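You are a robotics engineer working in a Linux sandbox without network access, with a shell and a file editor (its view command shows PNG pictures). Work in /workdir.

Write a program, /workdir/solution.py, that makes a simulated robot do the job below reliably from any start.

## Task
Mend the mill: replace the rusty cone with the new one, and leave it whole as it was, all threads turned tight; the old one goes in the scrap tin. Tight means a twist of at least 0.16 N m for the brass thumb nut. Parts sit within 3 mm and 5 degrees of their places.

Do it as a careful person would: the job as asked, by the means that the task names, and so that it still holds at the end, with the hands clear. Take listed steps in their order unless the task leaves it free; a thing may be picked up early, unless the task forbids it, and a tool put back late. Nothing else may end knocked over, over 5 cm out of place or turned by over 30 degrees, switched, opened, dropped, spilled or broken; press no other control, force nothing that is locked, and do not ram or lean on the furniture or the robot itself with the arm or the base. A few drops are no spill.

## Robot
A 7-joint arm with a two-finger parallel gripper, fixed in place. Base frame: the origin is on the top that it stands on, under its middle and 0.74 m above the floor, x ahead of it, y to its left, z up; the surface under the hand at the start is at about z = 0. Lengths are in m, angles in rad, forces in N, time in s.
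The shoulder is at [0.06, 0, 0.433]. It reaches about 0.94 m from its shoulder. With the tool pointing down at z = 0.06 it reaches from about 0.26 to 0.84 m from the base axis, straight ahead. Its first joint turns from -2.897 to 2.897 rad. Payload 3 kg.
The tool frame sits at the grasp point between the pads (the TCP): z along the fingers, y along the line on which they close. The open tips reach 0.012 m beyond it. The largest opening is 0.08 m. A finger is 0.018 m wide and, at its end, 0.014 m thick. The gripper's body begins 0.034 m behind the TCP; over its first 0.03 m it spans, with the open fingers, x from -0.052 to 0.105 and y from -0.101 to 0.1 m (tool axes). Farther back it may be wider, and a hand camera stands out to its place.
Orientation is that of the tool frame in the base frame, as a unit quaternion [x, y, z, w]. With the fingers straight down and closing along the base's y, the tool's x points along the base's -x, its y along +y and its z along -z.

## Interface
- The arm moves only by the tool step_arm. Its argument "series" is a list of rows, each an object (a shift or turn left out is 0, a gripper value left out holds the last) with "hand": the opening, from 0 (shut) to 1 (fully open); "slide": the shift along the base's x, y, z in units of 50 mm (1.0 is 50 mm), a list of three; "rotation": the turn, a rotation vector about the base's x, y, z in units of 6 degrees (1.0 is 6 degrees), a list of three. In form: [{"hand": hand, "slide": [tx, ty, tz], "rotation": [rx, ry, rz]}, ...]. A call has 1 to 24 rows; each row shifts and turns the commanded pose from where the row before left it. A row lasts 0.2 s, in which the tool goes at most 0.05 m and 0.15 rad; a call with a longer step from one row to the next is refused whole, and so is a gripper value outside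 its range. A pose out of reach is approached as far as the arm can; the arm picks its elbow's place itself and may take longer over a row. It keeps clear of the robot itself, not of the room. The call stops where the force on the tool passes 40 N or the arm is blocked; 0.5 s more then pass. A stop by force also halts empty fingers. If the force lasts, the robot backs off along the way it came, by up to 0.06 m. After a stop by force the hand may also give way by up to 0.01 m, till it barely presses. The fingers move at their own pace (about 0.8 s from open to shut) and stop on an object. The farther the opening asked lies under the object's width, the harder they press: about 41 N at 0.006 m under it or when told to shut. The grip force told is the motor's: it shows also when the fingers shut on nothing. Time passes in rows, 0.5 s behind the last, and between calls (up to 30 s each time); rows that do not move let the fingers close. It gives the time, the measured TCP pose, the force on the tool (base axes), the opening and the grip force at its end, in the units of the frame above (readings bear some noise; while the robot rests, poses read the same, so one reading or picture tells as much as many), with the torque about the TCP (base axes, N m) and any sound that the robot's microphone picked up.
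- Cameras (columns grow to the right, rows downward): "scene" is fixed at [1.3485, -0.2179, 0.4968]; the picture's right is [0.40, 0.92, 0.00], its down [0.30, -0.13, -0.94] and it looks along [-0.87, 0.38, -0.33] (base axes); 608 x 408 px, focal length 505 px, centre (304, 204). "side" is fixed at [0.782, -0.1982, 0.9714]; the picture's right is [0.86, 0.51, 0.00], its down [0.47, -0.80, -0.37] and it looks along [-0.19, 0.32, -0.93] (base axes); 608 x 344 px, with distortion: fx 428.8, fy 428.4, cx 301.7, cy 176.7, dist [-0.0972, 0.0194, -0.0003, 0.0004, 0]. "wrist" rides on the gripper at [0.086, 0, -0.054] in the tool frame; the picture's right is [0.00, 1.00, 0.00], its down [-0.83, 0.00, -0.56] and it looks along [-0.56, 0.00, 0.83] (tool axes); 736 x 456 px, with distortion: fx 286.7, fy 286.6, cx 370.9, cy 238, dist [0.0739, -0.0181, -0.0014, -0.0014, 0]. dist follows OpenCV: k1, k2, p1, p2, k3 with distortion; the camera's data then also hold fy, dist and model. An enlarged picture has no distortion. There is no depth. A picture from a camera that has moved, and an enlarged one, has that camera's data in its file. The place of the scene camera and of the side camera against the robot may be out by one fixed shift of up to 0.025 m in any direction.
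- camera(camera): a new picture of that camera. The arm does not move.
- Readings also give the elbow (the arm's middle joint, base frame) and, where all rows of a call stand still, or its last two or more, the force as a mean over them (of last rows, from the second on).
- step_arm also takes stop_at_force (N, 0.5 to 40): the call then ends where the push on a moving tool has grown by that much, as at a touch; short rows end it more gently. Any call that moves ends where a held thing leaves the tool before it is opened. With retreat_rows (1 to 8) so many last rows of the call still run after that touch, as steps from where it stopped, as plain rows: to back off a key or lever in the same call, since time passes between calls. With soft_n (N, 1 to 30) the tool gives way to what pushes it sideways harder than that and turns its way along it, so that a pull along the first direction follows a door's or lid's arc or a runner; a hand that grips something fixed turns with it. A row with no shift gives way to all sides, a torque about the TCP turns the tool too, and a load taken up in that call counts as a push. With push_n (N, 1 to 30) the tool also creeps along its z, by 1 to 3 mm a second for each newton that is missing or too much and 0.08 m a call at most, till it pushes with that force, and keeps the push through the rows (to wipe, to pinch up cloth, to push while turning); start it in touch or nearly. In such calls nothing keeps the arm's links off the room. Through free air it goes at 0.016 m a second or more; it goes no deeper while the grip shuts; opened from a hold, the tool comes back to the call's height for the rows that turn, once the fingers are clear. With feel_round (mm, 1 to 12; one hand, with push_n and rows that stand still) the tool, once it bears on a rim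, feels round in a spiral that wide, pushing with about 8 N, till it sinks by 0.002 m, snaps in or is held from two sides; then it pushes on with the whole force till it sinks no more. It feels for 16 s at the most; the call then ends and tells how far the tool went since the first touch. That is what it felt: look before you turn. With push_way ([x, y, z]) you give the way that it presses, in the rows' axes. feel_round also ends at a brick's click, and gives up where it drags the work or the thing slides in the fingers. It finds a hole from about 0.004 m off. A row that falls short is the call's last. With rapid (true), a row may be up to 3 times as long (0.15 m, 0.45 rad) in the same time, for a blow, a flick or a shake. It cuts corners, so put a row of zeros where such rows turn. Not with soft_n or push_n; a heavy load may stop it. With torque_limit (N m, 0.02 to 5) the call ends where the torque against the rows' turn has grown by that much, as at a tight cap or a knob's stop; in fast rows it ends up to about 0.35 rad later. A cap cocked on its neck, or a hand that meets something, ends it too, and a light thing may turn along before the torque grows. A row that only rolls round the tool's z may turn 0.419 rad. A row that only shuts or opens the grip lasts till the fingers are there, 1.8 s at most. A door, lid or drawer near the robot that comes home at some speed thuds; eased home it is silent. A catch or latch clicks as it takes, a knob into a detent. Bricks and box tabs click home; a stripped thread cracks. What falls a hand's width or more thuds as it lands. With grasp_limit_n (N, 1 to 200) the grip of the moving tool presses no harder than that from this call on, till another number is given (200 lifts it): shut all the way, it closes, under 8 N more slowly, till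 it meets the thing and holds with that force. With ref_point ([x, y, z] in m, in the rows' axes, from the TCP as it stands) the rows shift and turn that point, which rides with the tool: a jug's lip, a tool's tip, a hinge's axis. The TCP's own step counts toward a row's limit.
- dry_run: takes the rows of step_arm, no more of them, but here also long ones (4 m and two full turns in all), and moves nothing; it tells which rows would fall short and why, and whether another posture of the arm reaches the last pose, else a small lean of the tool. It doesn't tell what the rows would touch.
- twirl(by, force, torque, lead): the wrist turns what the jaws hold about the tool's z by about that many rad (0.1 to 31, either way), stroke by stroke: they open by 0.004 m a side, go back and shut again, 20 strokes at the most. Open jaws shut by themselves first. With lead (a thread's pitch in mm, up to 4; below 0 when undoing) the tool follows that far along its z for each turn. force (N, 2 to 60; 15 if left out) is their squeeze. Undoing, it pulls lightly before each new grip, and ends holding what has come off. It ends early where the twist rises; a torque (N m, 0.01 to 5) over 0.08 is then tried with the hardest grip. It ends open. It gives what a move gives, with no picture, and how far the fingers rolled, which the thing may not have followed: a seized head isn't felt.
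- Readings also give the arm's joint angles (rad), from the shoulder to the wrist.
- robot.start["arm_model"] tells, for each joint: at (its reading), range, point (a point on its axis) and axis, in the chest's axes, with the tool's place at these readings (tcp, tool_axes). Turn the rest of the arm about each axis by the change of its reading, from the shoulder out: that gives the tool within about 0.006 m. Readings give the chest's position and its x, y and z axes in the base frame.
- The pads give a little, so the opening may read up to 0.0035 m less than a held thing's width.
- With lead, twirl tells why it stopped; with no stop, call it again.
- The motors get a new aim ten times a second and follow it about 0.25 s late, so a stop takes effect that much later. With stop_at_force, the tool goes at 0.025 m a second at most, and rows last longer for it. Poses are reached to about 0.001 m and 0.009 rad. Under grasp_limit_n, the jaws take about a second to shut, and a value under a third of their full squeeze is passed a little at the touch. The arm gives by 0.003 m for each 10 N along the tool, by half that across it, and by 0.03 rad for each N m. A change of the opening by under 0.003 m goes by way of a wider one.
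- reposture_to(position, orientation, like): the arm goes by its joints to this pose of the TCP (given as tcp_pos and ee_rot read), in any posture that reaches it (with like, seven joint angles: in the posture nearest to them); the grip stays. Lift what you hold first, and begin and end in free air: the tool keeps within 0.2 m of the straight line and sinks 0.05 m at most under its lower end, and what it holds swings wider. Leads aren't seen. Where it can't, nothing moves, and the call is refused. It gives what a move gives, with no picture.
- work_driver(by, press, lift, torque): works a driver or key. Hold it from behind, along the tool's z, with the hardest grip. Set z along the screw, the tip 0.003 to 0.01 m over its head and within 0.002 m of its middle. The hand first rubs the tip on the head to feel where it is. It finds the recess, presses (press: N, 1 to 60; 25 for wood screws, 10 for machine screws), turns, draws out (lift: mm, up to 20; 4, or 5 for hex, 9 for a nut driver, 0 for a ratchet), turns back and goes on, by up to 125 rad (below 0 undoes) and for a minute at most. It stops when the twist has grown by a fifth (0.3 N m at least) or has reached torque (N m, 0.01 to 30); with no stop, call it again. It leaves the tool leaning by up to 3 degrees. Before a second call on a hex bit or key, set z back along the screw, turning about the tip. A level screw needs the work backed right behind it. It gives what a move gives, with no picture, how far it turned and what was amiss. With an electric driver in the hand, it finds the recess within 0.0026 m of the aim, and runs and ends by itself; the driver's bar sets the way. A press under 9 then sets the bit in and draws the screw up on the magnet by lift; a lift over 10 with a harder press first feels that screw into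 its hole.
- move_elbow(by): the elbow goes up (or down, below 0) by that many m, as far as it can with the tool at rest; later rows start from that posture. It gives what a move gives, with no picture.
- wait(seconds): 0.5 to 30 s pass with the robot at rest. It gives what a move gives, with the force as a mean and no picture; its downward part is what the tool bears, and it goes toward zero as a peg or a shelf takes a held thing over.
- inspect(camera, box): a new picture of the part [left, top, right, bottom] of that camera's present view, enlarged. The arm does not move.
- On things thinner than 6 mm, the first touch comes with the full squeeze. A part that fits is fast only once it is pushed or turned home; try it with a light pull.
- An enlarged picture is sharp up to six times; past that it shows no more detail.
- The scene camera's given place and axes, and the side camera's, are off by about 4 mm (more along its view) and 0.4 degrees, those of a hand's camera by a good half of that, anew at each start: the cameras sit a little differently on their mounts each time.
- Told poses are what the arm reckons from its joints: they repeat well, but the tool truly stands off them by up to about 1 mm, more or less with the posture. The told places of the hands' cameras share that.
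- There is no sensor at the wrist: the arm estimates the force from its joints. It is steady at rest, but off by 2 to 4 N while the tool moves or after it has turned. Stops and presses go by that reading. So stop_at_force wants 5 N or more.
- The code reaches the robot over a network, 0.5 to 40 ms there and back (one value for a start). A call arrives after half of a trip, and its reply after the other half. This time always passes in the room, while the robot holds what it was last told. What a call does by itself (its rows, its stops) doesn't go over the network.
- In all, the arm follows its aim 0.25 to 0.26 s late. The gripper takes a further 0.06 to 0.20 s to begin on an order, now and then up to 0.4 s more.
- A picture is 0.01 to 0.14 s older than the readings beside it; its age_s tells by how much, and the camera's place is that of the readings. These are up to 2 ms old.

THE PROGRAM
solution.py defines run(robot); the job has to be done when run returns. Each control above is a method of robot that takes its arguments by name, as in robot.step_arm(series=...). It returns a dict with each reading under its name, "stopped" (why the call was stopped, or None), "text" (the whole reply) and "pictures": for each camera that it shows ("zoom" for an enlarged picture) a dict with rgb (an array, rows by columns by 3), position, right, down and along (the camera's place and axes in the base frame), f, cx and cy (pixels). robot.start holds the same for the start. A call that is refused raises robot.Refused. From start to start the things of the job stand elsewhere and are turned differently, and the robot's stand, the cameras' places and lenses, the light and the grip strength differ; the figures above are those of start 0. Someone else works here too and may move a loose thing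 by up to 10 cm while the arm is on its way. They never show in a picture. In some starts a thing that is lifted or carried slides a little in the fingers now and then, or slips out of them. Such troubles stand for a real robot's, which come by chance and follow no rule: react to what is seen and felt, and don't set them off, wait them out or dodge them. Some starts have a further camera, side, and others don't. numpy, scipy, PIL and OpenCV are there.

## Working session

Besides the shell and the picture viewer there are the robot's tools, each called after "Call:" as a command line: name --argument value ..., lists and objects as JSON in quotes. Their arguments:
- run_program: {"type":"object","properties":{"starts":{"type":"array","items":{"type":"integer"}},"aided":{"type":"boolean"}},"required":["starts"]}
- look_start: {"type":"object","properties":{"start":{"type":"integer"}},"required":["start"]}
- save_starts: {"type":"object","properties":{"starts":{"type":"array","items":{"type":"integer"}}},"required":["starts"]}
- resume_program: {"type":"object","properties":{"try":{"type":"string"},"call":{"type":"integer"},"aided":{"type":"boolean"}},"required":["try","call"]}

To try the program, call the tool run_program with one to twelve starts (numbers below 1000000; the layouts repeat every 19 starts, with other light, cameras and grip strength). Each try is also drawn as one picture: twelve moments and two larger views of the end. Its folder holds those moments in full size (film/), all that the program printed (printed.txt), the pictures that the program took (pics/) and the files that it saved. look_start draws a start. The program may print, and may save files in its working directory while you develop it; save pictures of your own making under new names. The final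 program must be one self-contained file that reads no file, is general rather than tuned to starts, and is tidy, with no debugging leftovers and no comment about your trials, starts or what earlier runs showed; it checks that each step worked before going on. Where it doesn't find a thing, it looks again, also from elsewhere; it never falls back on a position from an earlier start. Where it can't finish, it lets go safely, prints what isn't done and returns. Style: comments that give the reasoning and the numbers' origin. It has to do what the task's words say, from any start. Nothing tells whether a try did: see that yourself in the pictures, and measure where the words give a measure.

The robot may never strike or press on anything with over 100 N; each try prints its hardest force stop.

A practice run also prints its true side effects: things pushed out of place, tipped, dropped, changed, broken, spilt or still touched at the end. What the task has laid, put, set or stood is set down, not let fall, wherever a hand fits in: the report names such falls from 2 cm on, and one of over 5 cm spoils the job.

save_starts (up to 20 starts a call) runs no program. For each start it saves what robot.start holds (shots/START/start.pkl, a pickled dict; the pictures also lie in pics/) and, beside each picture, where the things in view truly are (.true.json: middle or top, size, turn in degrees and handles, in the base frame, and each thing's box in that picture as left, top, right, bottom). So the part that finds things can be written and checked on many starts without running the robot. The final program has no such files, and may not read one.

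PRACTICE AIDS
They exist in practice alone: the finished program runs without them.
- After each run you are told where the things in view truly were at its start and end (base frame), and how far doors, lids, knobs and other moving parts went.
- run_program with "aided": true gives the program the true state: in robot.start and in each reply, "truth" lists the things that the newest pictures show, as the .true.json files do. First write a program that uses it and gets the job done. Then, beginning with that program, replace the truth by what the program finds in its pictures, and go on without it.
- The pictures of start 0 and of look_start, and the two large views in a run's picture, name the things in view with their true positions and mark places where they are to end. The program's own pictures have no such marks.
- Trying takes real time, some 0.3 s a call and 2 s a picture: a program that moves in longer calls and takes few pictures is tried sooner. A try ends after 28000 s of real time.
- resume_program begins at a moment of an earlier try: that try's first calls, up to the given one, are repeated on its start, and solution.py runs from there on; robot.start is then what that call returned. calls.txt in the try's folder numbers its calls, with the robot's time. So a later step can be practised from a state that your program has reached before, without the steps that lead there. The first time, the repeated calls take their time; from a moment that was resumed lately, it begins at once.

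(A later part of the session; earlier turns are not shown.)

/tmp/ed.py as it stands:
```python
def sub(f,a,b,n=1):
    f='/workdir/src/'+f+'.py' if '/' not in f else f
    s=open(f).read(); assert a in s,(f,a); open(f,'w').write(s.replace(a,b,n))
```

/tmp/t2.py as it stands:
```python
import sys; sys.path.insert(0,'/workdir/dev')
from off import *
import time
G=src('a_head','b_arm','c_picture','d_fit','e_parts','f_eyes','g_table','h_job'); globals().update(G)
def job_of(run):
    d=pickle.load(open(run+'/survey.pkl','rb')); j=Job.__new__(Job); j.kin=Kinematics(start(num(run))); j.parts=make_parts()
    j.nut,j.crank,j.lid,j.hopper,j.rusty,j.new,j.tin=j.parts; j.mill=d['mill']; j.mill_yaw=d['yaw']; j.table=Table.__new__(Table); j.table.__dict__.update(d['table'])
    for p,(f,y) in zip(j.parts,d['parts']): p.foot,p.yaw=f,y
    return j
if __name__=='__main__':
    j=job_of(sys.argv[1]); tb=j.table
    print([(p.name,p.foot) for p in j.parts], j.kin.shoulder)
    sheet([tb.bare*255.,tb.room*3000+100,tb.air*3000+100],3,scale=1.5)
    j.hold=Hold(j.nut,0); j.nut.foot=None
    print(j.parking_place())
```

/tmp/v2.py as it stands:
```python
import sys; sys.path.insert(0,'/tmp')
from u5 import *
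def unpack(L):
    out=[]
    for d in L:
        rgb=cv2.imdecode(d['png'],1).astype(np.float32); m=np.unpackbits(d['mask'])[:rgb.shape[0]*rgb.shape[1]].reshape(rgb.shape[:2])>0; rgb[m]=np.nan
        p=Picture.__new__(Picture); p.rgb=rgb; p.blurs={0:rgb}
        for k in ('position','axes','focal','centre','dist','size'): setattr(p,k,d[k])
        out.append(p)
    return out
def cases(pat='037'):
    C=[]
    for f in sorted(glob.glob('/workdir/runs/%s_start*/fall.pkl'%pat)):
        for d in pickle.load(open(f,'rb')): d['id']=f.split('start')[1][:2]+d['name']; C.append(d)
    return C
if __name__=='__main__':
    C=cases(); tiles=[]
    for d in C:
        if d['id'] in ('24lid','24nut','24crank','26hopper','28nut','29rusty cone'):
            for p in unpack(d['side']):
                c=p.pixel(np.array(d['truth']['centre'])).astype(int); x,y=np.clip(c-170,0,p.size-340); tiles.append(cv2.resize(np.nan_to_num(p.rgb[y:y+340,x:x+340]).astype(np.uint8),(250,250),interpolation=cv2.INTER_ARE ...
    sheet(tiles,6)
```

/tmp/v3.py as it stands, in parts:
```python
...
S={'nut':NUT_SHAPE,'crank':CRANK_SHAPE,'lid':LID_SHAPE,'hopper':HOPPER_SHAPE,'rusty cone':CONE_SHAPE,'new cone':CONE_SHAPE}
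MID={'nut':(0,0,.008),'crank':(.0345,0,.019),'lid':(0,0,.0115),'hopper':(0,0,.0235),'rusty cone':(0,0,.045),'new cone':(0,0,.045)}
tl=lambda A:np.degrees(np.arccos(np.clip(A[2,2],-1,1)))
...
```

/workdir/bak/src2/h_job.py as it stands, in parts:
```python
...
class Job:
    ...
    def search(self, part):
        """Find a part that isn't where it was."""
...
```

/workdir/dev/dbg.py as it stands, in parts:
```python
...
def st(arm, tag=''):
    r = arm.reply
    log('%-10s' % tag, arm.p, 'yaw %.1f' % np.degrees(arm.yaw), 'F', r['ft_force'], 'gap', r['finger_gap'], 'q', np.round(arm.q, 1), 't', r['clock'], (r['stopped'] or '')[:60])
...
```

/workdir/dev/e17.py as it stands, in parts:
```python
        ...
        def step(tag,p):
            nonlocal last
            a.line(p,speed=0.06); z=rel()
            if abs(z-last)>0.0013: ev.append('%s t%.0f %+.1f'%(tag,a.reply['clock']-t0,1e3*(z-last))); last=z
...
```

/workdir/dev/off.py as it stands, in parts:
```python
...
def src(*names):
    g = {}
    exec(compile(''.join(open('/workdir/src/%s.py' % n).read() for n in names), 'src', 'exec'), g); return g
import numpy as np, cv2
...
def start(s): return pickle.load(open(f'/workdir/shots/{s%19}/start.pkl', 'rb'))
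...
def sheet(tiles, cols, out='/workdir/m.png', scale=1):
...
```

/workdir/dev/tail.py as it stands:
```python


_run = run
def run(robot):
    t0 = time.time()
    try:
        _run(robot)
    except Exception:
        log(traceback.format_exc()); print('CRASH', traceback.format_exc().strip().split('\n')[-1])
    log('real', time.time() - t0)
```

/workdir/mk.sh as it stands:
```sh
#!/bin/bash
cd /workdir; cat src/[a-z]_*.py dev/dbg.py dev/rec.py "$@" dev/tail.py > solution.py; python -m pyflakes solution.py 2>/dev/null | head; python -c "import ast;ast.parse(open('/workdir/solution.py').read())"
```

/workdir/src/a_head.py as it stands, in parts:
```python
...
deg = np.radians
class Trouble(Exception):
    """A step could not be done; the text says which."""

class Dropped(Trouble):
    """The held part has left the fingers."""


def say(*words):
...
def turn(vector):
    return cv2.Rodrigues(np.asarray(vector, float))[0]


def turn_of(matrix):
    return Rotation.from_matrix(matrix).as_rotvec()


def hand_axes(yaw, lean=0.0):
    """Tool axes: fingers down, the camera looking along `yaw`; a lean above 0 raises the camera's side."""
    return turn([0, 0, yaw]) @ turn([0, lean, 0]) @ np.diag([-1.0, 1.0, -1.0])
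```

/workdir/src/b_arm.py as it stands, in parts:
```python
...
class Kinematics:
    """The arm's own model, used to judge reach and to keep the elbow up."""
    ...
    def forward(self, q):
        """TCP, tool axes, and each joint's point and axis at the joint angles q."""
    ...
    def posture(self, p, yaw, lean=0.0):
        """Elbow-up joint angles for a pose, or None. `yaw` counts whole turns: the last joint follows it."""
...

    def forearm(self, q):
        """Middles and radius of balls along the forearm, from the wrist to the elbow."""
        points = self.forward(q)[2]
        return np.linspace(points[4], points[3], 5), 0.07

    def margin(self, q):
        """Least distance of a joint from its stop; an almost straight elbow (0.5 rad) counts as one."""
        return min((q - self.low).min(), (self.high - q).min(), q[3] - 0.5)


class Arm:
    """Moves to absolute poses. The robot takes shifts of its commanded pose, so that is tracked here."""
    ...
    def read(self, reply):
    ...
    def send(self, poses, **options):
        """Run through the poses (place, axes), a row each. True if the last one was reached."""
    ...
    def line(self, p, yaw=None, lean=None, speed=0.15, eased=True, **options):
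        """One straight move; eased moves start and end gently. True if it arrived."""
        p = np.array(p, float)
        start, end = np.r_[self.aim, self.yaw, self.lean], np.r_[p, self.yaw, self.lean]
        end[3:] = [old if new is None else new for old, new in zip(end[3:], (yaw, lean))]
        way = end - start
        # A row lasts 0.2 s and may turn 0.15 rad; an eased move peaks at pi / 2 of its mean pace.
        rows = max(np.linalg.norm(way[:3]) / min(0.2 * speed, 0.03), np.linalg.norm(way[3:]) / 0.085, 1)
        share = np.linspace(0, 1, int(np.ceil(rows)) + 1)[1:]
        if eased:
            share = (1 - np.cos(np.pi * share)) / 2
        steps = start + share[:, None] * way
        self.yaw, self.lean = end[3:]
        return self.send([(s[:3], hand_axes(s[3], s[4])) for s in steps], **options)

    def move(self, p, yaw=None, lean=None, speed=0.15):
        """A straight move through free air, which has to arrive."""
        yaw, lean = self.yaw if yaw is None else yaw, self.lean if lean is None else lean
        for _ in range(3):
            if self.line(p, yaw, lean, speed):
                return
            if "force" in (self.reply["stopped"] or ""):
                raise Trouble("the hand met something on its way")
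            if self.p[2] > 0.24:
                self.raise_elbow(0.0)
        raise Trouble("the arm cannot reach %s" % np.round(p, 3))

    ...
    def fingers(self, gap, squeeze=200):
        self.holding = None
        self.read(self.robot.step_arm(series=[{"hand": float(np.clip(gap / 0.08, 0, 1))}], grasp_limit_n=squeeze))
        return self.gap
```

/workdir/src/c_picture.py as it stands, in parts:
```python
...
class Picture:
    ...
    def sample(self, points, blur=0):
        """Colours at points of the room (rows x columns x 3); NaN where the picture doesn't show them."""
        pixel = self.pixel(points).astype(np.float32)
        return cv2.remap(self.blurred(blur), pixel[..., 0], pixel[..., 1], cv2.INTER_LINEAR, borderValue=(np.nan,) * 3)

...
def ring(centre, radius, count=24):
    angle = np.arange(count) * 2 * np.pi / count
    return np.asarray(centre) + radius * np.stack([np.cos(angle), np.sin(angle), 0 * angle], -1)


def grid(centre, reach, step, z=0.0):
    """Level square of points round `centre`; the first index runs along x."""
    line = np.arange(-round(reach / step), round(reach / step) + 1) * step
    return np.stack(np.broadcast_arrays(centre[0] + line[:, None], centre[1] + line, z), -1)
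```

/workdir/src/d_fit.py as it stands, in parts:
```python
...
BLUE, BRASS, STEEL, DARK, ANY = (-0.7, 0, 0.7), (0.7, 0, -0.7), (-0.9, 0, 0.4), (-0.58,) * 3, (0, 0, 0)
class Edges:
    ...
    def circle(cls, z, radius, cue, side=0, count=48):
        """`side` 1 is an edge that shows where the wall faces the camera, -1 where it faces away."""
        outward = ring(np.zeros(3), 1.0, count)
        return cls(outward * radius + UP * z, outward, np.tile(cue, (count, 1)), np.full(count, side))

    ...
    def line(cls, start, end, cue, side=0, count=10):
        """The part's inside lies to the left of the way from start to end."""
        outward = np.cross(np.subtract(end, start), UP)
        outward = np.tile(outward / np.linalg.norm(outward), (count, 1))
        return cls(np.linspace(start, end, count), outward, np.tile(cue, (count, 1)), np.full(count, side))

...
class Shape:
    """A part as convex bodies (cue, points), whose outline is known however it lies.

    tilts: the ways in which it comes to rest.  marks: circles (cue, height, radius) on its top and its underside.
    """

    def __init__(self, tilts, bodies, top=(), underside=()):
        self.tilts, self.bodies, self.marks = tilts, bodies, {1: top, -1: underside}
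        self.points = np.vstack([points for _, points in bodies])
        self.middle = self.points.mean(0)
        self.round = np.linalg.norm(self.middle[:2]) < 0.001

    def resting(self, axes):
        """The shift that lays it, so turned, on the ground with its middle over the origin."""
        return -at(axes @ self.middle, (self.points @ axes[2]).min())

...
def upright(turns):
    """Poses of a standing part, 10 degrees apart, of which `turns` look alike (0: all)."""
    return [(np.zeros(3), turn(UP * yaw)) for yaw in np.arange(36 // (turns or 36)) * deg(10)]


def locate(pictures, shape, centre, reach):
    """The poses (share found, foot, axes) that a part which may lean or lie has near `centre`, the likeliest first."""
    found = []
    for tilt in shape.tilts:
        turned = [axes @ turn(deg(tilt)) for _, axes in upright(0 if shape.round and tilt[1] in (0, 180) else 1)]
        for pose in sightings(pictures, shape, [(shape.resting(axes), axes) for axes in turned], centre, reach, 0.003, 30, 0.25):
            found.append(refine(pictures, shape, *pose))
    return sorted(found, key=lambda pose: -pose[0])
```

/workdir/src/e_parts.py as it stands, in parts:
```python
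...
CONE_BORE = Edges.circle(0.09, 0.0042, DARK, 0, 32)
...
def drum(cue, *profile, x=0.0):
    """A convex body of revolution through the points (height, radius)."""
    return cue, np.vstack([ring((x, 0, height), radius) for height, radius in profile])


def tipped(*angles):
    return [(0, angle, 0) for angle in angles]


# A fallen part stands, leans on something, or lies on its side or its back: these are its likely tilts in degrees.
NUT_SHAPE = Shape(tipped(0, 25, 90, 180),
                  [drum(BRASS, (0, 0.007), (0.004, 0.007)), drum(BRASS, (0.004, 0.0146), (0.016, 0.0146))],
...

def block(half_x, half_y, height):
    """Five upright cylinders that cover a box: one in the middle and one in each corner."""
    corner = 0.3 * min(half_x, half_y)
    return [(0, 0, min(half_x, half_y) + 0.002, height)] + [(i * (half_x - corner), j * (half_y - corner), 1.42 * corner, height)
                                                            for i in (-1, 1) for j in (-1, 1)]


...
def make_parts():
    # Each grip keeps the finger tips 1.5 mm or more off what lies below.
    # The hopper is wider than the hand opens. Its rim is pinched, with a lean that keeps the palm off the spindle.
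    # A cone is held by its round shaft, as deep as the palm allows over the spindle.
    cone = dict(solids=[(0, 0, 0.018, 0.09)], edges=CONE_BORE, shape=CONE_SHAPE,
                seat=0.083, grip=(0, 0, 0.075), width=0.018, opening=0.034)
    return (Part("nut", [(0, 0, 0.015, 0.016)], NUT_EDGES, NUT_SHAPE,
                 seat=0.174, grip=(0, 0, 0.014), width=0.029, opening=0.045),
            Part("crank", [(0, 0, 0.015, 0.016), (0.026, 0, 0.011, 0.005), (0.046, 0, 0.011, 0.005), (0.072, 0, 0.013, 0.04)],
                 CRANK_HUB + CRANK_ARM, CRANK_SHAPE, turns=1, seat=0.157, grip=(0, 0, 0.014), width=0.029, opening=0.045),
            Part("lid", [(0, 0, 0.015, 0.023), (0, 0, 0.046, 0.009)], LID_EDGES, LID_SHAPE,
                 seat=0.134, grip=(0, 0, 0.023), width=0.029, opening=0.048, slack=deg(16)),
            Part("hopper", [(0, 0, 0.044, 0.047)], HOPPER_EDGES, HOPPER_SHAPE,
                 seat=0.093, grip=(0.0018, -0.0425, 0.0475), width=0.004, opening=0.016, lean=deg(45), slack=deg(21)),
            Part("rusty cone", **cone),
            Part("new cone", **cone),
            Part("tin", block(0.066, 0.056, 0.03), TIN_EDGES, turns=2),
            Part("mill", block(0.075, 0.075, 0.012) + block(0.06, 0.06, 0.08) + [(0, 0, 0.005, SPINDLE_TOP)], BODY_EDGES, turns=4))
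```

View /workdir/m.png

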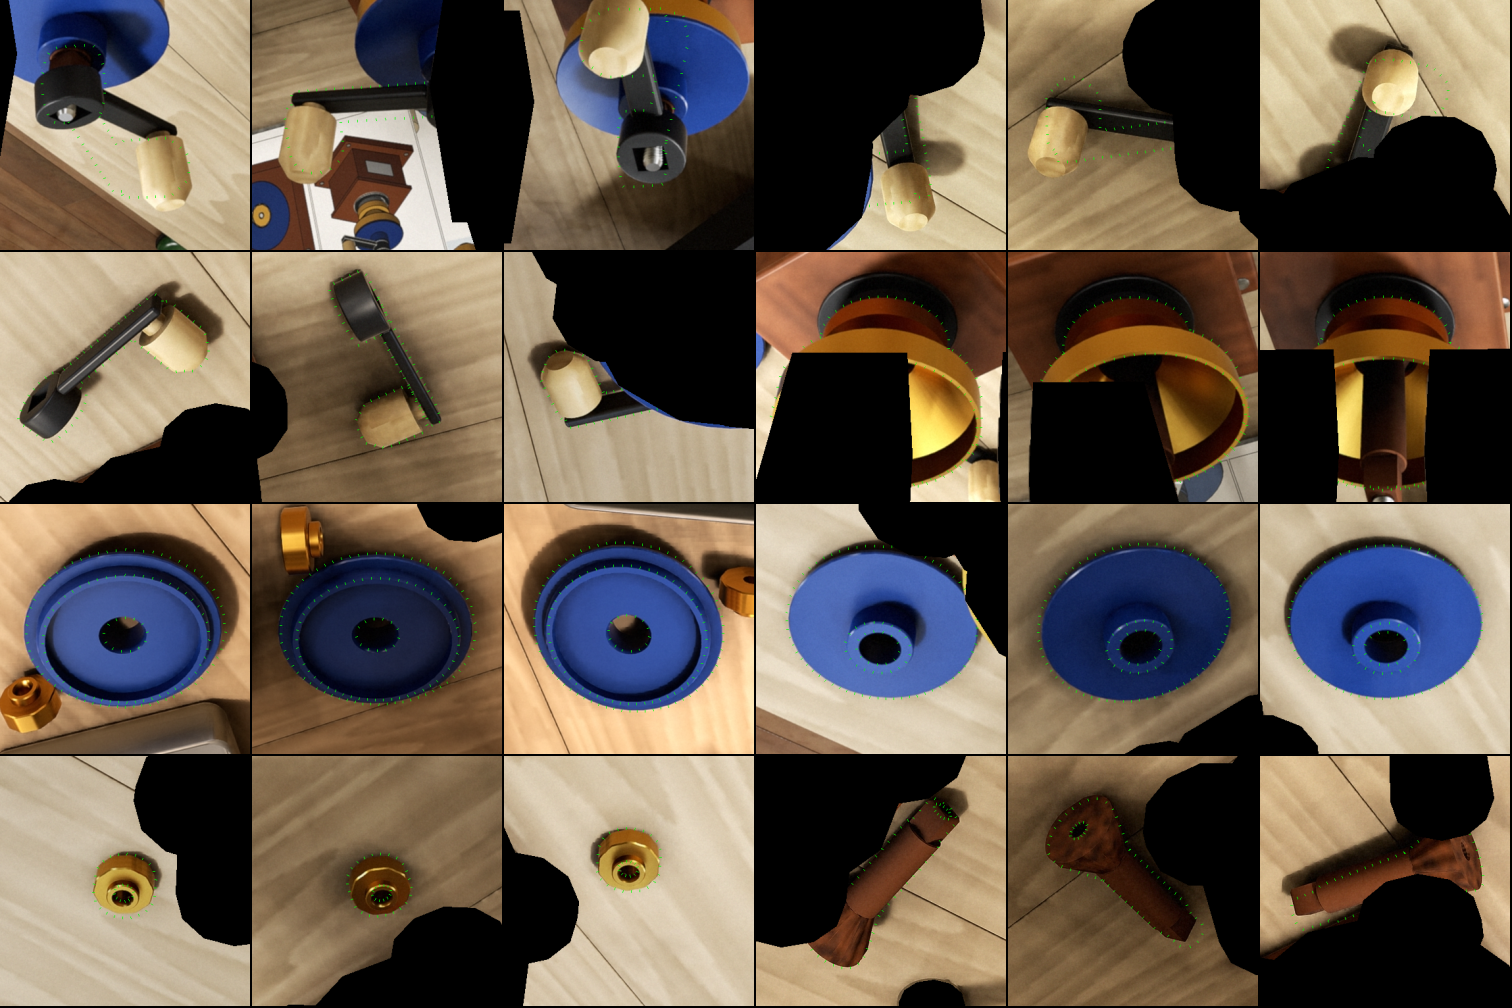

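```bash
cd /workdir && cat > /tmp/v4.py <<'E'
import sys; sys.path.insert(0,'/tmp')
from v3 import *
def small(P,k):
    for p in P:
        p.rgb=cv2.resize(p.rgb,None,fx=k,fy=k,interpolation=cv2.INTER_AREA); p.blurs={0:p.rgb}; p.focal=p.focal*k; p.centre=(p.centre+0.5)*k-0.5; p.size=np.array(p.rgb.shape[1::-1])
    return P
def one(d):
    n=d['name']; sh=S[n]; c=np.array(d['truth']['centre']); s='%-13s %3d%s'%(d['id'],d['truth']['tilt'],'S' if d['spindle'] else ' ')
    err=lambda f,A:np.linalg.norm((f+A@MID[n]-c))*1e3
    T,D=unpack(d['top']),small(unpack(d['side']),0.5)
    for P in (T,D,T+D):
        side=locate(P,sh,d['near'],0.03)
        if not side: s+=' | none'+' '*28; continue
        q,f,A=side[0]; other=[(q2,tl(B)) for q2,g,B in side if B[:,2]@A[:,2]<0.9][:1]
        s+=' | %.2f e%4.1f t%3.0f z%5.1f %-9s'%(q,err(f,A),tl(A),1e3*(f[2]+(sh.points@A[2]).min()-d['near'][2]),' '.join('%.2f/%.0f'%o for o in other))
    return s
if __name__=='__main__':
    C=sorted([d for d in cases('0*') if re.search(sys.argv[1],d['id'])],key=lambda d:d['name'])
    for s in Pool(2).map(one,C,1): print(s)
E
export OMP_NUM_THREADS=1 OPENBLAS_NUM_THREADS=1; python /tmp/v4.py .
```

```text
24crank        90  | 0.64 e 1.6 t 88 z -0.3 0.49/16   | 0.68 e 2.9 t 91 z -2.5 0.48/93   | 0.69 e 2.0 t 92 z -0.9 0.46/5   
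25crank         0  | 0.75 e 1.3 t  1 z -2.1 0.55/179  | 0.81 e 0.8 t  2 z -1.9 0.44/104  | 0.78 e 0.9 t  2 z -1.9 0.42/92  
26crank        12S | 0.69 e 0.8 t 10 z -4.4 0.35/21   | 0.44 e 8.3 t 78 z -0.2 0.39/27   | 0.73 e 0.5 t 10 z -4.0 0.37/21  
27crank        12  | 0.61 e10.7 t  3 z -5.2 0.48/77   | 0.58 e 7.8 t 10 z  3.4 0.47/94   | 0.55 e 8.6 t  1 z -0.8 0.45/77  
28crank        90  | 0.71 e 1.0 t 92 z -1.0 0.50/96   | 0.72 e 1.3 t 90 z -1.7 0.41/169  | 0.69 e 1.1 t 90 z -0.9 0.48/13  
29crank        90  | 0.82 e 0.4 t 93 z -1.7 0.51/18   | 0.76 e 1.2 t 94 z -1.4 0.45/5    | 0.79 e 0.8 t 93 z -1.1 0.44/89  
31crank        90  | 0.69 e 4.4 t 97 z -5.1 0.47/88   | 0.67 e 1.5 t 90 z -1.3 0.44/82   | 0.59 e 1.5 t 91 z -1.7 0.43/87  
24hopper        0S | 0.77 e 1.1 t  0 z -0.2 0.25/44   | 0.76 e 1.0 t  0 z  0.0 0.28/43   | 0.78 e 1.1 t  0 z -0.1 0.32/39  
25hopper        0  | 0.61 e 6.4 t 23 z -7.7 0.56/18   | 0.87 e 1.5 t  0 z -0.4 0.41/68   | 0.79 e 1.6 t  0 z -0.5 0.47/173 
26hopper        0S | 0.88 e 1.0 t  1 z -0.2 0.32/64   | 0.86 e 0.9 t  0 z  0.4 0.34/35   | 0.88 e 0.9 t  0 z  0.3 0.35/36  
29hopper        0  | 0.81 e 1.3 t  1 z -0.8 0.55/169  | 0.87 e 0.8 t  1 z -0.1 0.47/72   | 0.84 e 0.9 t  0 z  0.1 0.38/36  
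31hopper        0  | 0.66 e11.5 t175 z 12.4 0.58/21   | 0.66 e 0.3 t  1 z  4.2 0.43/176  | 0.69 e 1.3 t  1 z  3.3 0.48/177 
24lid         180  | 0.71 e 3.4 t176 z -3.0 0.70/1    | 0.72 e 3.1 t179 z -1.6 0.59/0    | 0.70 e 3.1 t179 z -1.8 0.64/0   
25lid         180  | 0.83 e 4.1 t179 z -3.6 0.71/0    | 0.73 e 2.9 t180 z -2.2 0.45/13   | 0.77 e 3.2 t179 z -2.5 0.66/0   
26lid           0  | 0.93 e 0.7 t  1 z -0.1 0.55/178  | 0.80 e 1.5 t  1 z -0.0 0.45/178  | 0.83 e 0.7 t  1 z  0.1 0.48/179 
29lid         180  | 0.78 e 2.7 t176 z -3.2 0.72/1    | 0.76 e 2.2 t180 z -1.7 0.58/1    | 0.74 e 2.5 t179 z -2.1 0.68/1   
31lid           0  | 0.94 e 2.5 t  1 z -2.9 0.51/178  | 0.86 e 0.7 t  1 z -0.1 0.49/178  | 0.88 e 1.0 t  1 z -0.5 0.47/179 
25new cone      0  | 0.75 e 2.2 t  1 z -2.4 0.47/105  | 0.70 e 1.2 t  1 z -0.9 0.39/98   | 0.67 e 1.4 t  1 z -1.4 0.39/103 
26new cone      0  | 0.65 e 2.0 t  1 z -1.9 0.41/79   | 0.65 e 0.4 t  0 z  0.1 0.45/100  | 0.66 e 0.2 t  1 z -0.4 0.39/97  
29new cone      0  | 0.74 e 1.9 t  1 z -2.0 0.50/99   | 0.63 e 0.9 t  1 z -0.5 0.43/95   | 0.63 e 1.4 t  1 z -1.6 0.41/105 
31new cone      0  | 0.72 e 1.0 t  1 z -1.3 0.48/105  | 0.68 e 1.3 t  1 z -1.2 0.45/76   | 0.68 e 0.9 t  1 z -1.1 0.41/101 
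24nut          90  | 0.58 e 5.5 t 86 z -3.2 0.46/50   | 0.62 e 1.8 t 88 z -0.4 0.37/50   | 0.63 e 2.3 t 85 z -1.2 0.35/48  
25nut          90  | 0.75 e 1.3 t 88 z -0.8 0.33/173  | 0.79 e 1.4 t 91 z -0.6 0.38/35   | 0.78 e 1.2 t 88 z -0.7 0.53/61  
27nut          90  | 0.73 e 0.7 t 91 z  0.4 0.41/76   | 0.93 e 1.8 t 92 z  1.6 0.25/14   | 0.79 e 0.9 t 91 z  0.9 0.45/79  
28nut         180  | 0.78 e 5.1 t  5 z -5.7 0.69/173  | 0.78 e 4.0 t  7 z -4.8 0.74/177  | 0.78 e 4.3 t  2 z -4.6 0.72/175 
29nut           0  | 0.85 e 1.4 t  2 z -1.0 0.63/175  | 0.87 e 0.9 t  1 z  0.2 0.53/85   | 0.85 e 1.2 t  2 z -0.0 0.54/179 
24rusty cone   96  | 0.74 e 1.3 t 98 z  0.0 0.47/18   | 0.65 e 1.4 t 97 z  0.7 0.43/75   | 0.70 e 1.5 t 98 z  1.5 0.33/2   
25rusty cone   96  | 0.74 e 1.0 t 97 z  0.5 0.51/6    | 0.74 e 1.5 t 97 z  1.0 0.47/1    | 0.70 e 1.1 t 97 z  1.0 0.43/21  
26rusty cone   96  | 0.70 e 1.8 t 99 z  0.9 0.53/99   | 0.75 e 0.7 t 97 z  1.4 0.46/19   | 0.63 e 0.5 t 97 z  1.1 0.42/96  
29rusty cone   97  | 0.78 e 3.0 t 95 z -4.0 0.42/24   | 0.70 e 1.2 t 97 z -0.1 0.46/71   | 0.75 e 1.4 t 97 z -0.7 0.49/95  
31rusty cone   96  | 0.79 e 3.3 t 94 z -3.6 0.40/72   | 0.74 e 0.9 t 96 z  0.1 0.47/71   | 0.72 e 1.8 t 96 z -1.0 0.35/1   
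```

```bash
cd /workdir && cat > /tmp/v5.py <<'E'
import sys; sys.path.insert(0,'/tmp')
from v3 import *
C={d['id']:d for d in cases('0*')}; tiles=[]
for k,z,reach,rs in (('25lid',0.023,0.056,(0.036,0.038,0.04,0.042)),('25lid',0.017,0.056,(0.01,0.046)),('28nut',0.016,0.02,(0.004,0.007)),('28nut',0.012,0.02,(0.0146,))):
    d=C[k]; c=np.array(d['truth']['centre'])
    for p in unpack(d['side']):
        im=np.nan_to_num(p.sample(grid(c,reach,reach/180,z))).astype(np.uint8).copy()
        for r in rs:
            for q in ring(np.zeros(3),r/reach*180,36): cv2.circle(im,(int(round(180+q[0])),int(round(180+q[1]))),1,(0,255,0),-1)
        tiles.append(im)
sheet(tiles[:6]+tiles[6:9],3,scale=0.9)
E
python /tmp/v5.py
```

```text
(no output)
```

View /workdir/m.png

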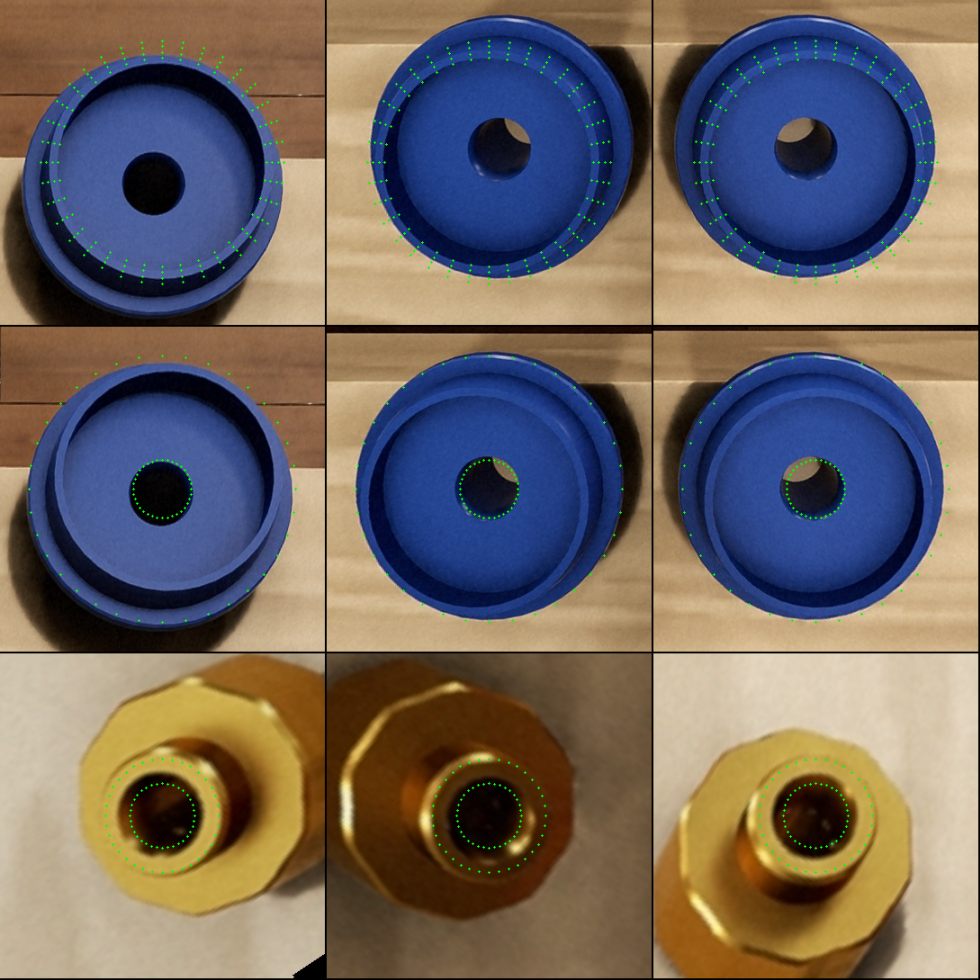

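```bash
cd /workdir && grep -n -i "reach" runs/036_start23/calls.txt | head -5 | cut -c1-420; grep -n -i "reach" runs/036_start21/calls.txt | head -3 | cut -c1-300; sed -n 20,22p runs/036_start23/calls.txt | cut -c1-300; cat > /tmp/v6.py <<'E'
import sys; sys.path.insert(0,'/tmp')
from t2 import *
k=Kinematics(start(23)); print(k.low,k.high)
for z in (0.245,0.15,0.075,0.0155): print(k.posture(np.array([0.7045,-0.0169,z]),deg(102.3),deg(45)))
for r in (0.35,0.5,0.65):
    print('r',r)
    for lean in (-65,-45,-30,0,30,45,65,80):
        p=k.shoulder*[1,1,0]+[r,0,0.02 if -35<lean<55 else 0.06]
        print('%4d'%lean,' '.join('%3s'%('-' if (q:=k.posture(p,0.8+deg(y),deg(lean))) is None else '%d'%(10*min(k.margin(q),.9))) for y in range(-180,180,20)))
E
python /tmp/v6.py
```

```text
20 21.1 s step_arm
21 21.2 s camera
22 23.5 s step_arm
[-2.8623 -1.7279 -2.8623  0.1047 -2.8623 -0.576  -3.6477] [2.8623 1.7279 2.8623 3.0369 2.8623 3.1241 2.0769]
[ 0.1807  0.5589 -0.0516  1.8488 -0.9946  0.9569 -0.953 ]
[ 0.1871  0.7544 -0.0715  1.7817 -1.0598  0.8738 -0.8269]
[ 0.1995  0.932  -0.0936  1.6802 -1.0884  0.8243 -0.7509]
[ 0.2136  1.085  -0.1157  1.5708 -1.0895  0.7907 -0.7103]
r 0.35
 -65   -   -   -   -   -   -   -   -   -   -   -   5   6   6   6   5   4   4
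 -45   -   -   -   -   -   -   -   -   -   -   4   5   6   6   6   5   4   4
 -30   -   -   -   -   -   -   -   -   -   -   -   5   5   5   5   5   4   4
   0   -   -   3   3   3   3   3   3   3   3   3   3   3   3   3   3   3   -
  30   -   1   5   5   6   6   6   6   6   6   6   5   5   -   -   -   -   -
  45   -   3   6   6   7   8   8   8   8   7   7   6   5   -   -   -   -   -
  65   -   -   6   7   8   8   8   8   8   8   8   7   5   -   -   -   -   -
  80   -   -   7   7   7   6   6   6   6   7   7   8   6   -   -   -   -   -
r 0.5
 -65   -   -   -   -   -   -   -   -   -   -   7   8   7   6   5   4   4   2
 -45   -   -   -   -   4   -   -   -   -   1   8   9   9   8   7   6   4   3
 -30   -   -   -   -   -   -   -   -   -   2   9   9   8   8   7   6   4   3
   0   -   -   4   7   7   7   7   7   7   7   7   7   7   7   7   7   4   -
  30   -   9   9   8   8   8   8   8   8   8   8   9   9   4   -   -   -   -
  45   -   8   8   8   7   7   6   6   6   7   7   8   8   1   -   -   -   -
  65   -   8   8   7   6   5   4   4   5   6   7   8   8   -   -   -   -   -
  80   -   -   6   5   4   2   -   -   1   3   5   6   7   -   -   -   -   -
r 0.65
 -65   -   -   -   -   -   -   -   -   -   -   6   5   3   -   -   -   -   -
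 -45   -   -   -   -   -   1   -   -   -   4   7   7   5   4   -   -   -   -
 -30   -   -   -   -   -   4   2   2   3   6   7   6   6   5   4   3   3   2
   0   -   -   4   7   7   7   7   7   7   7   7   7   7   7   7   7   4   -
  30   6   7   6   6   5   4   3   3   4   5   5   6   6   7   4   2   2   -
  45   -   6   6   4   3   -   -   -   -   -   4   5   6   6   1   -   -   -
  65   -   6   5   3   -   -   -   -   -   -   -   4   6   -   -   -   -   -
  80   -   2   4   -   -   -   -   -   -   -   -   3   5   -   -   -   -   -
```

```bash
cd /workdir && grep -B4 "crank tilt FAIL" runs/036_start23/log.txt | cut -c1-200; grep -B3 "hopper way FAIL" runs/036_start21/log.txt | cut -c1-200; awk '$2>352 && $2<440' runs/036_start23/calls.txt | tr '\n' ';' | cut -c1-1500; ls runs/036_start23
```

```text
   locate CRANK_SHAPE 1 in 7.9 s
   pose crank [ 0.6393 -0.0553  0.0162] tilt 94
   TRUE mill crank [0.669, -0.029, 0.014] 13.0 90 [-0.003, 0.031]
   askew crank cost 0.17 yaw, lean, last [102.3242  45.     -35.    ] [ 0.7045 -0.0169  0.0155] [ 0.0048 -0.0718  0.0267]
DROPTEST crank tilt FAIL Trouble('the arm cannot reach [ 0.704 -0.017  0.07 at [ 0.118 -0.149  0.014] tilt 90 z [-0.003, 0.031]
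   TRUE brass hopper [0.5, 0.12, 0.117] -5.0 0 [0.093, 0.14]
   TRUE hopper lid [0.588, 0.024, 0.012] -120.0 180 [0.0, 0.023]
   best yaw hopper [ 0.021 -1.833]
DROPTEST hopper way FAIL Trouble('the arm cannot reach [0.771 0.207 0.245]' at [-0.     0.     0.117] tilt 0 z [0.093, 0.14]
232 352.3 s step_arm;233 353.4 s step_arm;234 357.2 s step_arm;235 357.9 s step_arm;236 360.3 s step_arm;237 362.0 s step_arm;238 363.1 s step_arm;239 364.6 s wait;240 366.3 s step_arm;241 368.9 s wait;242 368.9 s camera;243 368.9 s camera;244 370.8 s step_arm;245 372.6 s step_arm;246 373.7 s step_arm;247 375.4 s step_arm;248 375.4 s inspect;249 377.7 s step_arm;250 377.8 s inspect;251 380.1 s step_arm;252 380.1 s inspect;253 385.9 s step_arm;254 388.0 s step_arm;255 388.9 s step_arm;256 390.9 s step_arm;257 390.9 s inspect;258 393.4 s step_arm;259 394.9 s step_arm;260 395.6 s step_arm;261 397.5 s step_arm;262 397.6 s inspect;263 407.6 s step_arm;264 411.7 s step_arm;265 412.6 s step_arm;266 415.1 s step_arm;267 416.0 s step_arm;268 417.0 s step_arm;269 417.0 s camera;270 417.1 s camera;271 418.0 s step_arm;272 421.9 s step_arm;273 427.3 s step_arm;274 428.2 s step_arm;275 429.3 s step_arm;276 432.2 s step_arm;277 432.9 s step_arm;278 433.6 s step_arm;279 434.4 s step_arm;280 435.1 s step_arm;281 436.2 s step_arm;282 438.2 s step_arm;
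calls.txt
film
film.png
loc.pkl
log.txt
pics
printed.txt
rec.pkl
solution.py
survey.pkl
```

```bash
cd /workdir && cat > dev/e23.py <<'E'

def _run0(robot):
    a = Arm(robot); st(a, 'start')
    a.line([0.7045, -0.0169, 0.0755], speed=0.1); st(a, 'x'); print(a.reply['text'][:600])
E
./mk.sh dev/e23.py
```

```text
(no output)
```

Call:
resume_program --try "036_start23" --call 265 --aided true

```text
start 23: the program ran to its end; ended at 415 s after 1 calls; force stops 0; side effects: none; picture: runs/038_start23/film.png
truly, at the start (base frame, m): new cone middle [0.759, 0.1, 0.045], turned -29.0 degrees; brass hopper middle [0.55, 0.12, 0.117], turned 0.0 degrees; hopper lid middle [0.55, 0.12, 0.146], turned 0.0 degrees; mill crank middle [0.585, 0.12, 0.176], turned 0.0 degrees; brass thumb nut middle [0.55, 0.12, 0.182], turned 0.0 degrees; scrap top [0.804, -0.015, 0.004], turned -9.0 degrees
truly, at the end (base frame, m): new cone middle [0.759, 0.1, 0.045], turned -29.0 degrees; hopper lid middle [0.55, 0.12, 0.146], turned 0.0 degrees; mill crank middle [0.669, -0.029, 0.014], turned 13.0 degrees; brass thumb nut middle [0.55, -0.031, 0.008], turned -156.0 degrees; rusty cone middle [0.55, 0.12, 0.128], turned 17.0 degrees; scrap top [0.804, -0.015, 0.004], turned -9.0 degrees; scrap tin middle [0.804, -0.015, 0.015], turned -9.0 degrees; poppy mill leaflet middle [0.525, 0.379, 0.133], turned -13.0 degrees
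clock: 415.1
tcp_pos: [0.7066, -0.0174, 0.0817]
ee_rot: [0.72, -0.578, 0.301, 0.24]
ft_force: [5.6, -1.4, -0.5]
wrist_torque: [-0.26, 0.29, 0.29]
finger_gap: 0.051
gripper_force: 0.1
joint angles: [0.237, 0.923, -0.138, 1.688, -1.056, 0.805, -0.768]
elbow: [0.3562, 0.0598, 0.559]
joints allow a turn about the tool's z of: [3.84, -2.967]
the forearm leant on something, up to 19 N
chest position: [0.0001, 0.0, 0.4332]
chest axes: [[1.0, 0.0, 0.0001], [0.0, 1.0, 0.0], [-0.0001, 0.0, 1.0]]
stops so far: 1
stopped in row 9: the arm was blocked (forearm on something outside); the commanded pose is n
```

```bash
cd /workdir && cat > /tmp/v7.py <<'E'
import sys; sys.path.insert(0,'/tmp')
from t2 import *
k=Kinematics(start(23)); q=np.array([0.237, 0.923, -0.138, 1.688, -1.056, 0.805, -0.768])
tcp,R,P,A=k.forward(q); print(tcp); print(np.c_[P,A]); print('tool frame'); print((P-tcp)@R)
c,r=k.forearm(q); print(c)
for name,pt in (('spindle',[0.55,0.12,0.185]),('leaflet',[0.525,0.379,0.266])): print(name,np.linalg.norm(c-pt,axis=1), (pt-P[5])@np.array([A[4],A[5],np.cross(A[4],A[5])]).T)
E
python /tmp/v7.py; python - <<'E'
import cv2,glob
f=sorted(glob.glob('/workdir/runs/038_start23/film/*.png')); print(f[-4:])
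E
```

```text
[ 0.7064 -0.0177  0.0813]
[[ 0.0599  0.0001  0.4328  0.      0.      1.    ]
 [ 0.0599  0.0001  0.4328 -0.2345  0.9721  0.    ]
 [ 0.3049  0.0591  0.6234  0.7752  0.187   0.6034]
 [ 0.3555  0.0597  0.5584 -0.1515  0.9823 -0.1098]
 [ 0.624   0.0691  0.2718  0.5183 -0.0156 -0.855 ]
 [ 0.624   0.0691  0.2718 -0.8071  0.3215 -0.4952]
 [ 0.6908  0.0517  0.1516  0.1555 -0.6932 -0.7037]]
tool frame
[[ 0.1399  0.6265 -0.3602]
 [ 0.1399  0.6265 -0.3602]
 [ 0.2718  0.3741 -0.4972]
 [ 0.2328  0.3247 -0.4439]
 [ 0.0632  0.0612 -0.207 ]
 [ 0.0632  0.0612 -0.207 ]
 [-0.0001  0.     -0.1   ]]
[[0.624  0.0691 0.2718]
 [0.5569 0.0668 0.3434]
 [0.4898 0.0644 0.4151]
 [0.4227 0.062  0.4867]
 [0.3555 0.0597 0.5584]]
spindle [0.1249 0.1673 0.2442 0.3326 0.4253] [0.035  0.1191 0.0139]
leaflet [0.3254 0.3233 0.3499 0.3996 0.4649] [-0.0512  0.1824  0.2645]
['/workdir/runs/038_start23/film/08_229s.png', '/workdir/runs/038_start23/film/09_287s.png', '/workdir/runs/038_start23/film/10_338s.png', '/workdir/runs/038_start23/film/11_415s.png']
```

View /workdir/runs/038_start23/film.png

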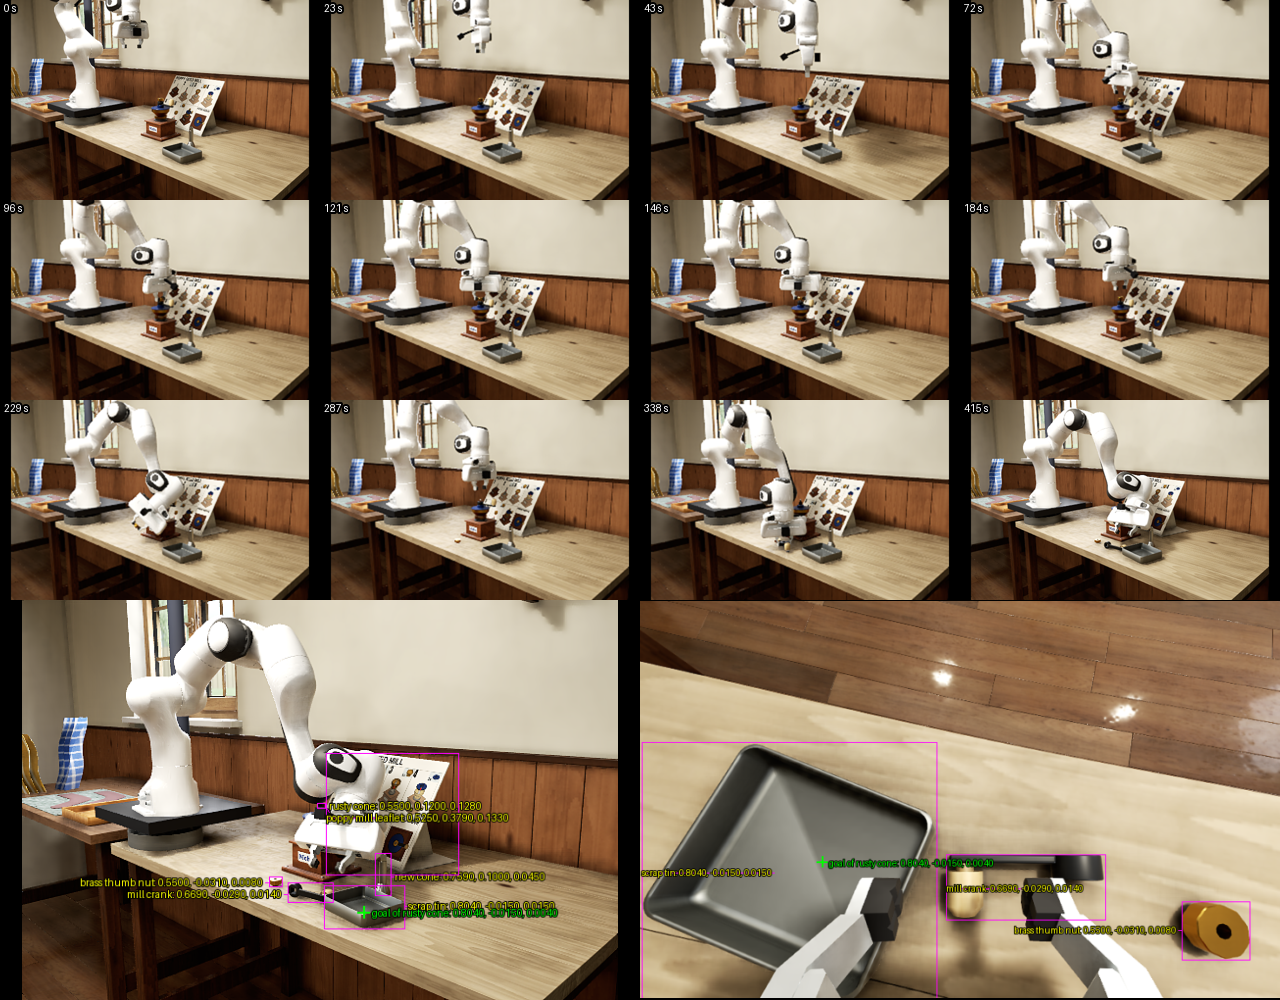

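```bash
cd /workdir && python - <<'E'
import sys; sys.path.insert(0,'/tmp')
from ed import sub
def between(f,a,b,new):
    f='/workdir/src/%s.py'%f; s=open(f).read(); i=s.index(a); k=s.index(b,i); open(f,'w').write(s[:i]+new+s[k:])
sub('a_head','''class Dropped(Trouble):''','''class Blocked(Trouble):
    """A move did not arrive."""


class Dropped(Trouble):
    """The held part has left the fingers."""
#X''')
sub('a_head','''#X
    """The held part has left the fingers."""
''','')
between('b_arm','    def forearm(self, q):','    def margin(','''    def forearm(self, q):
        """Middles and radii of balls along the forearm, and round its housing, which stands out along the sixth axis."""
        _, _, points, axes = self.forward(q)
        housing = points[4] + 0.07 * axes[5] - np.outer([0, 0.1], axes[4])
        return np.vstack([np.linspace(points[4], points[3], 5), housing]), np.array([0.07] * 5 + [0.066, 0.05])

''')
sub('b_arm','''        way = end - start
        # A row lasts 0.2 s and may turn 0.15 rad; an eased move peaks at pi / 2 of its mean pace.
        rows = max(np.linalg.norm(way[:3]) / min(0.2 * speed, 0.03), np.linalg.norm(way[3:]) / 0.085, 1)
''','''        way, askew = end - start, turn_of(self.aim_R @ hand_axes(*start[3:]).T)     # a stop can leave the hand askew
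        # A row lasts 0.2 s and may turn 0.15 rad; an eased move peaks at pi / 2 of its mean pace.
        angle = np.linalg.norm(way[3:]) + np.linalg.norm(askew)
        rows = max(np.linalg.norm(way[:3]) / min(0.2 * speed, 0.03), angle / 0.085, 1)
''')
sub('b_arm','''        return self.send([(s[:3], hand_axes(s[3], s[4])) for s in steps], **options)''','''        return self.send([(step[:3], turn((1 - s) * askew) @ hand_axes(*step[3:])) for s, step in zip(share, steps)], **options)''')
sub('b_arm','''            if "force" in (self.reply["stopped"] or ""):
                raise Trouble("the hand met something on its way")''','''            if any(words in (self.reply["stopped"] or "") for words in ("force", "on something")):
                raise Blocked("the arm met something on its way")''')
sub('b_arm','raise Trouble("the arm cannot reach','raise Blocked("the arm cannot reach')

sub('d_fit','''    tilts: the ways in which it comes to rest.  marks: circles (cue, height, radius) on its top and its underside.
    """

    def __init__(self, tilts, bodies, top=(), underside=()):
        self.tilts, self.bodies, self.marks = tilts, bodies, {1: top, -1: underside}''','''    tilts: the ways in which it comes to rest, in degrees.  rights: from up to this tilt it falls upright.
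    top, underside: the circles (cue, height, radius) that mark these faces.
    """

    def __init__(self, tilts, rights, bodies, top=(), underside=()):
        self.tilts, self.rights, self.bodies, self.marks = tilts, deg(rights), bodies, {1: top, -1: underside}''')
sub('d_fit','''    return sorted(found, key=lambda pose: -pose[0])
''','''    # Seen from above, a part looks much the same either way up; but the wrong way up it sinks into the ground.
    found = [pose for pose in found if pose[1][2] + (shape.points @ pose[2][2]).min() > centre[2] - sink]
    return sorted(found, key=lambda pose: -pose[0])
''')
sub('d_fit','def locate(pictures, shape, centre, reach):','def locate(pictures, shape, centre, reach, sink):')
between('e_parts','NUT_SHAPE = ','def block(','''NUT_SHAPE = Shape(tipped(0, 25, 90, 180), 35,
                  [drum(BRASS, (0, 0.0072), (0.006, 0.0072)), drum(BRASS, (0.006, 0.0146), (0.016, 0.0146))],
                  top=[(DARK, 0.016, 0.0042)], underside=[(DARK, 0, 0.0042), (ANY, 0, 0.0072)])
CRANK_SHAPE = Shape(tipped(0, -20, 20, 165) + [(angle, 0, 0) for angle in (-90, 90)], 35,
                    [drum(DARK, (0, 0.015), (0.016, 0.015)),
                     (DARK, np.array(list(product((0, 0.08), (-0.0065, 0.0065), (0, 0.005))))),
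                     drum(ANY, (0.008, 0.012), (0.03, 0.012), (0.038, 0.006), x=0.072)])
LID_SHAPE = Shape(tipped(0, 15, 33, 165, 180), 82,
                  [drum(BLUE, (0, 0.0385), (0.006, 0.0385)), drum(BLUE, (0.006, 0.0457), (0.0085, 0.0457)),
                   drum(BLUE, (0.0085, 0.015), (0.023, 0.015))],
                  top=[(DARK, 0.023, 0.0105), (ANY, 0.023, 0.015)],
                  underside=[(DARK, 0.006, 0.0105), (ANY, 0, 0.0355), (ANY, 0, 0.0385)])
HOPPER_SHAPE = Shape(tipped(0, 11, 28, 47, 66, 180), 25,
                     [drum(BRASS, (0, 0.03), (0.01, 0.03)), drum(BRASS, (0.012, 0.02), (0.032, 0.044), (0.047, 0.044))],
                     top=[(ANY, 0.047, 0.0423)])
CONE_SHAPE = Shape(tipped(0, 20, 75, 97), 20,
                   [drum(ANY, (0, 0.0177), (0.003, 0.0177), (0.027, 0.0092)), drum(ANY, (0.027, 0.0092), (0.074, 0.0092)),
                    drum(ANY, (0.074, 0.0075), (0.09, 0.0075))],
                   top=[(DARK, 0.09, 0.0042)], underside=[(DARK, 0, 0.0042)])


''')
sub('e_parts','solids=[(0, 0, 0.018, 0.09)], edges=CONE_BORE','solids=[(0, 0, 0.01, 0.09), (0, 0, 0.018, 0.027)], edges=CONE_BORE')
E
cat > /tmp/v8.py <<'E'
import sys; sys.path.insert(0,'/tmp')
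from v4 import *
def one(d):
    n=d['name']; sh=S[n]; c=np.array(d['truth']['centre']); s='%-13s %3d%s'%(d['id'],d['truth']['tilt'],'S' if d['spindle'] else ' ')
    err=lambda f,A:np.linalg.norm((f+A@MID[n]-c))*1e3
    T,D=unpack(d['top']),small(unpack(d['side']),0.55)
    side=locate(T+D,sh,d['near'],0.03,0.0035)
    if side:
        q,f,A=side[0]; other=[(q2,tl(B)) for q2,g,B in side if B[:,2]@A[:,2]<0.9][:1]
        s+=' | %.2f e%4.1f t%3.0f z%5.1f %-9s'%(q,err(f,A),tl(A),1e3*(f[2]+(sh.points@A[2]).min()-d['near'][2]),' '.join('%.2f/%.0f'%o for o in other))
    if not d['spindle']: s+=' FP '+' '.join('%s %.2f'%(k[:3],max([q for q,_,_ in locate(T+D,v,d['near'],0.03,0.0035)]+[0])) for k,v in list(S.items())[:5] if v is not sh)
    return s
if __name__=='__main__':
    C=sorted([d for d in cases('0*') if re.search(sys.argv[1],d['id'])],key=lambda d:d['name'])
    for s in Pool(2).map(one,C,1): print(s)
E
export OMP_NUM_THREADS=1 OPENBLAS_NUM_THREADS=1; python /tmp/v8.py 'nut|lid|2[45]crank|31hop|2[45]rusty'
```

```text
24crank        90  | 0.68 e 2.0 t 91 z -0.4 0.44/5    FP nut 0.31 lid 0.21 hop 0.18 rus 0.38
25crank         0  | 0.77 e 0.9 t  2 z -1.9 0.36/167  FP nut 0.21 lid 0.22 hop 0.19 rus 0.46
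31hopper        0  | 0.69 e 1.4 t  1 z  3.2 0.47/176  FP nut 0.21 cra 0.36 lid 0.23 rus 0.39
24lid         180  | 0.76 e 2.0 t180 z  0.1 0.64/1    FP nut 0.32 cra 0.40 hop 0.19 rus 0.45
25lid         180  | 0.76 e 1.7 t179 z -0.9 0.65/0    FP nut 0.28 cra 0.33 hop 0.21 rus 0.36
26lid           0  | 0.84 e 0.8 t  0 z  0.5 0.25/168  FP nut 0.34 cra 0.25 hop 0.17 rus 0.32
29lid         180  | 0.81 e 0.7 t180 z -0.1 0.69/0    FP nut 0.28 cra 0.38 hop 0.22 rus 0.39
31lid           0  | 0.82 e 1.0 t  0 z -0.3 0.27/27   FP nut 0.37 cra 0.29 hop 0.14 rus 0.34
24nut          90  | 0.68 e 0.9 t 91 z -0.3 0.35/43   FP cra 0.43 lid 0.23 hop 0.23 rus 0.32
25nut          90  | 0.81 e 1.0 t 88 z -0.2 0.50/58   FP cra 0.29 lid 0.20 hop 0.19 rus 0.37
27nut          90  | 0.87 e 0.7 t 91 z  0.8 0.44/59   FP cra 0.31 lid 0.17 hop 0.18 rus 0.40
28nut         180  | 0.70 e 0.8 t176 z -0.1 0.14/56   FP cra 0.33 lid 0.17 hop 0.17 rus 0.39
29nut           0  | 0.87 e 1.2 t  2 z -0.6 0.51/178  FP cra 0.27 lid 0.15 hop 0.13 rus 0.37
24rusty cone   96  | 0.69 e 1.4 t 98 z  1.2 0.37/2    FP nut 0.39 cra 0.36 lid 0.24 hop 0.23
25rusty cone   96  | 0.69 e 1.1 t 97 z  1.1 0.35/22   FP nut 0.31 cra 0.32 lid 0.22 hop 0.29
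```

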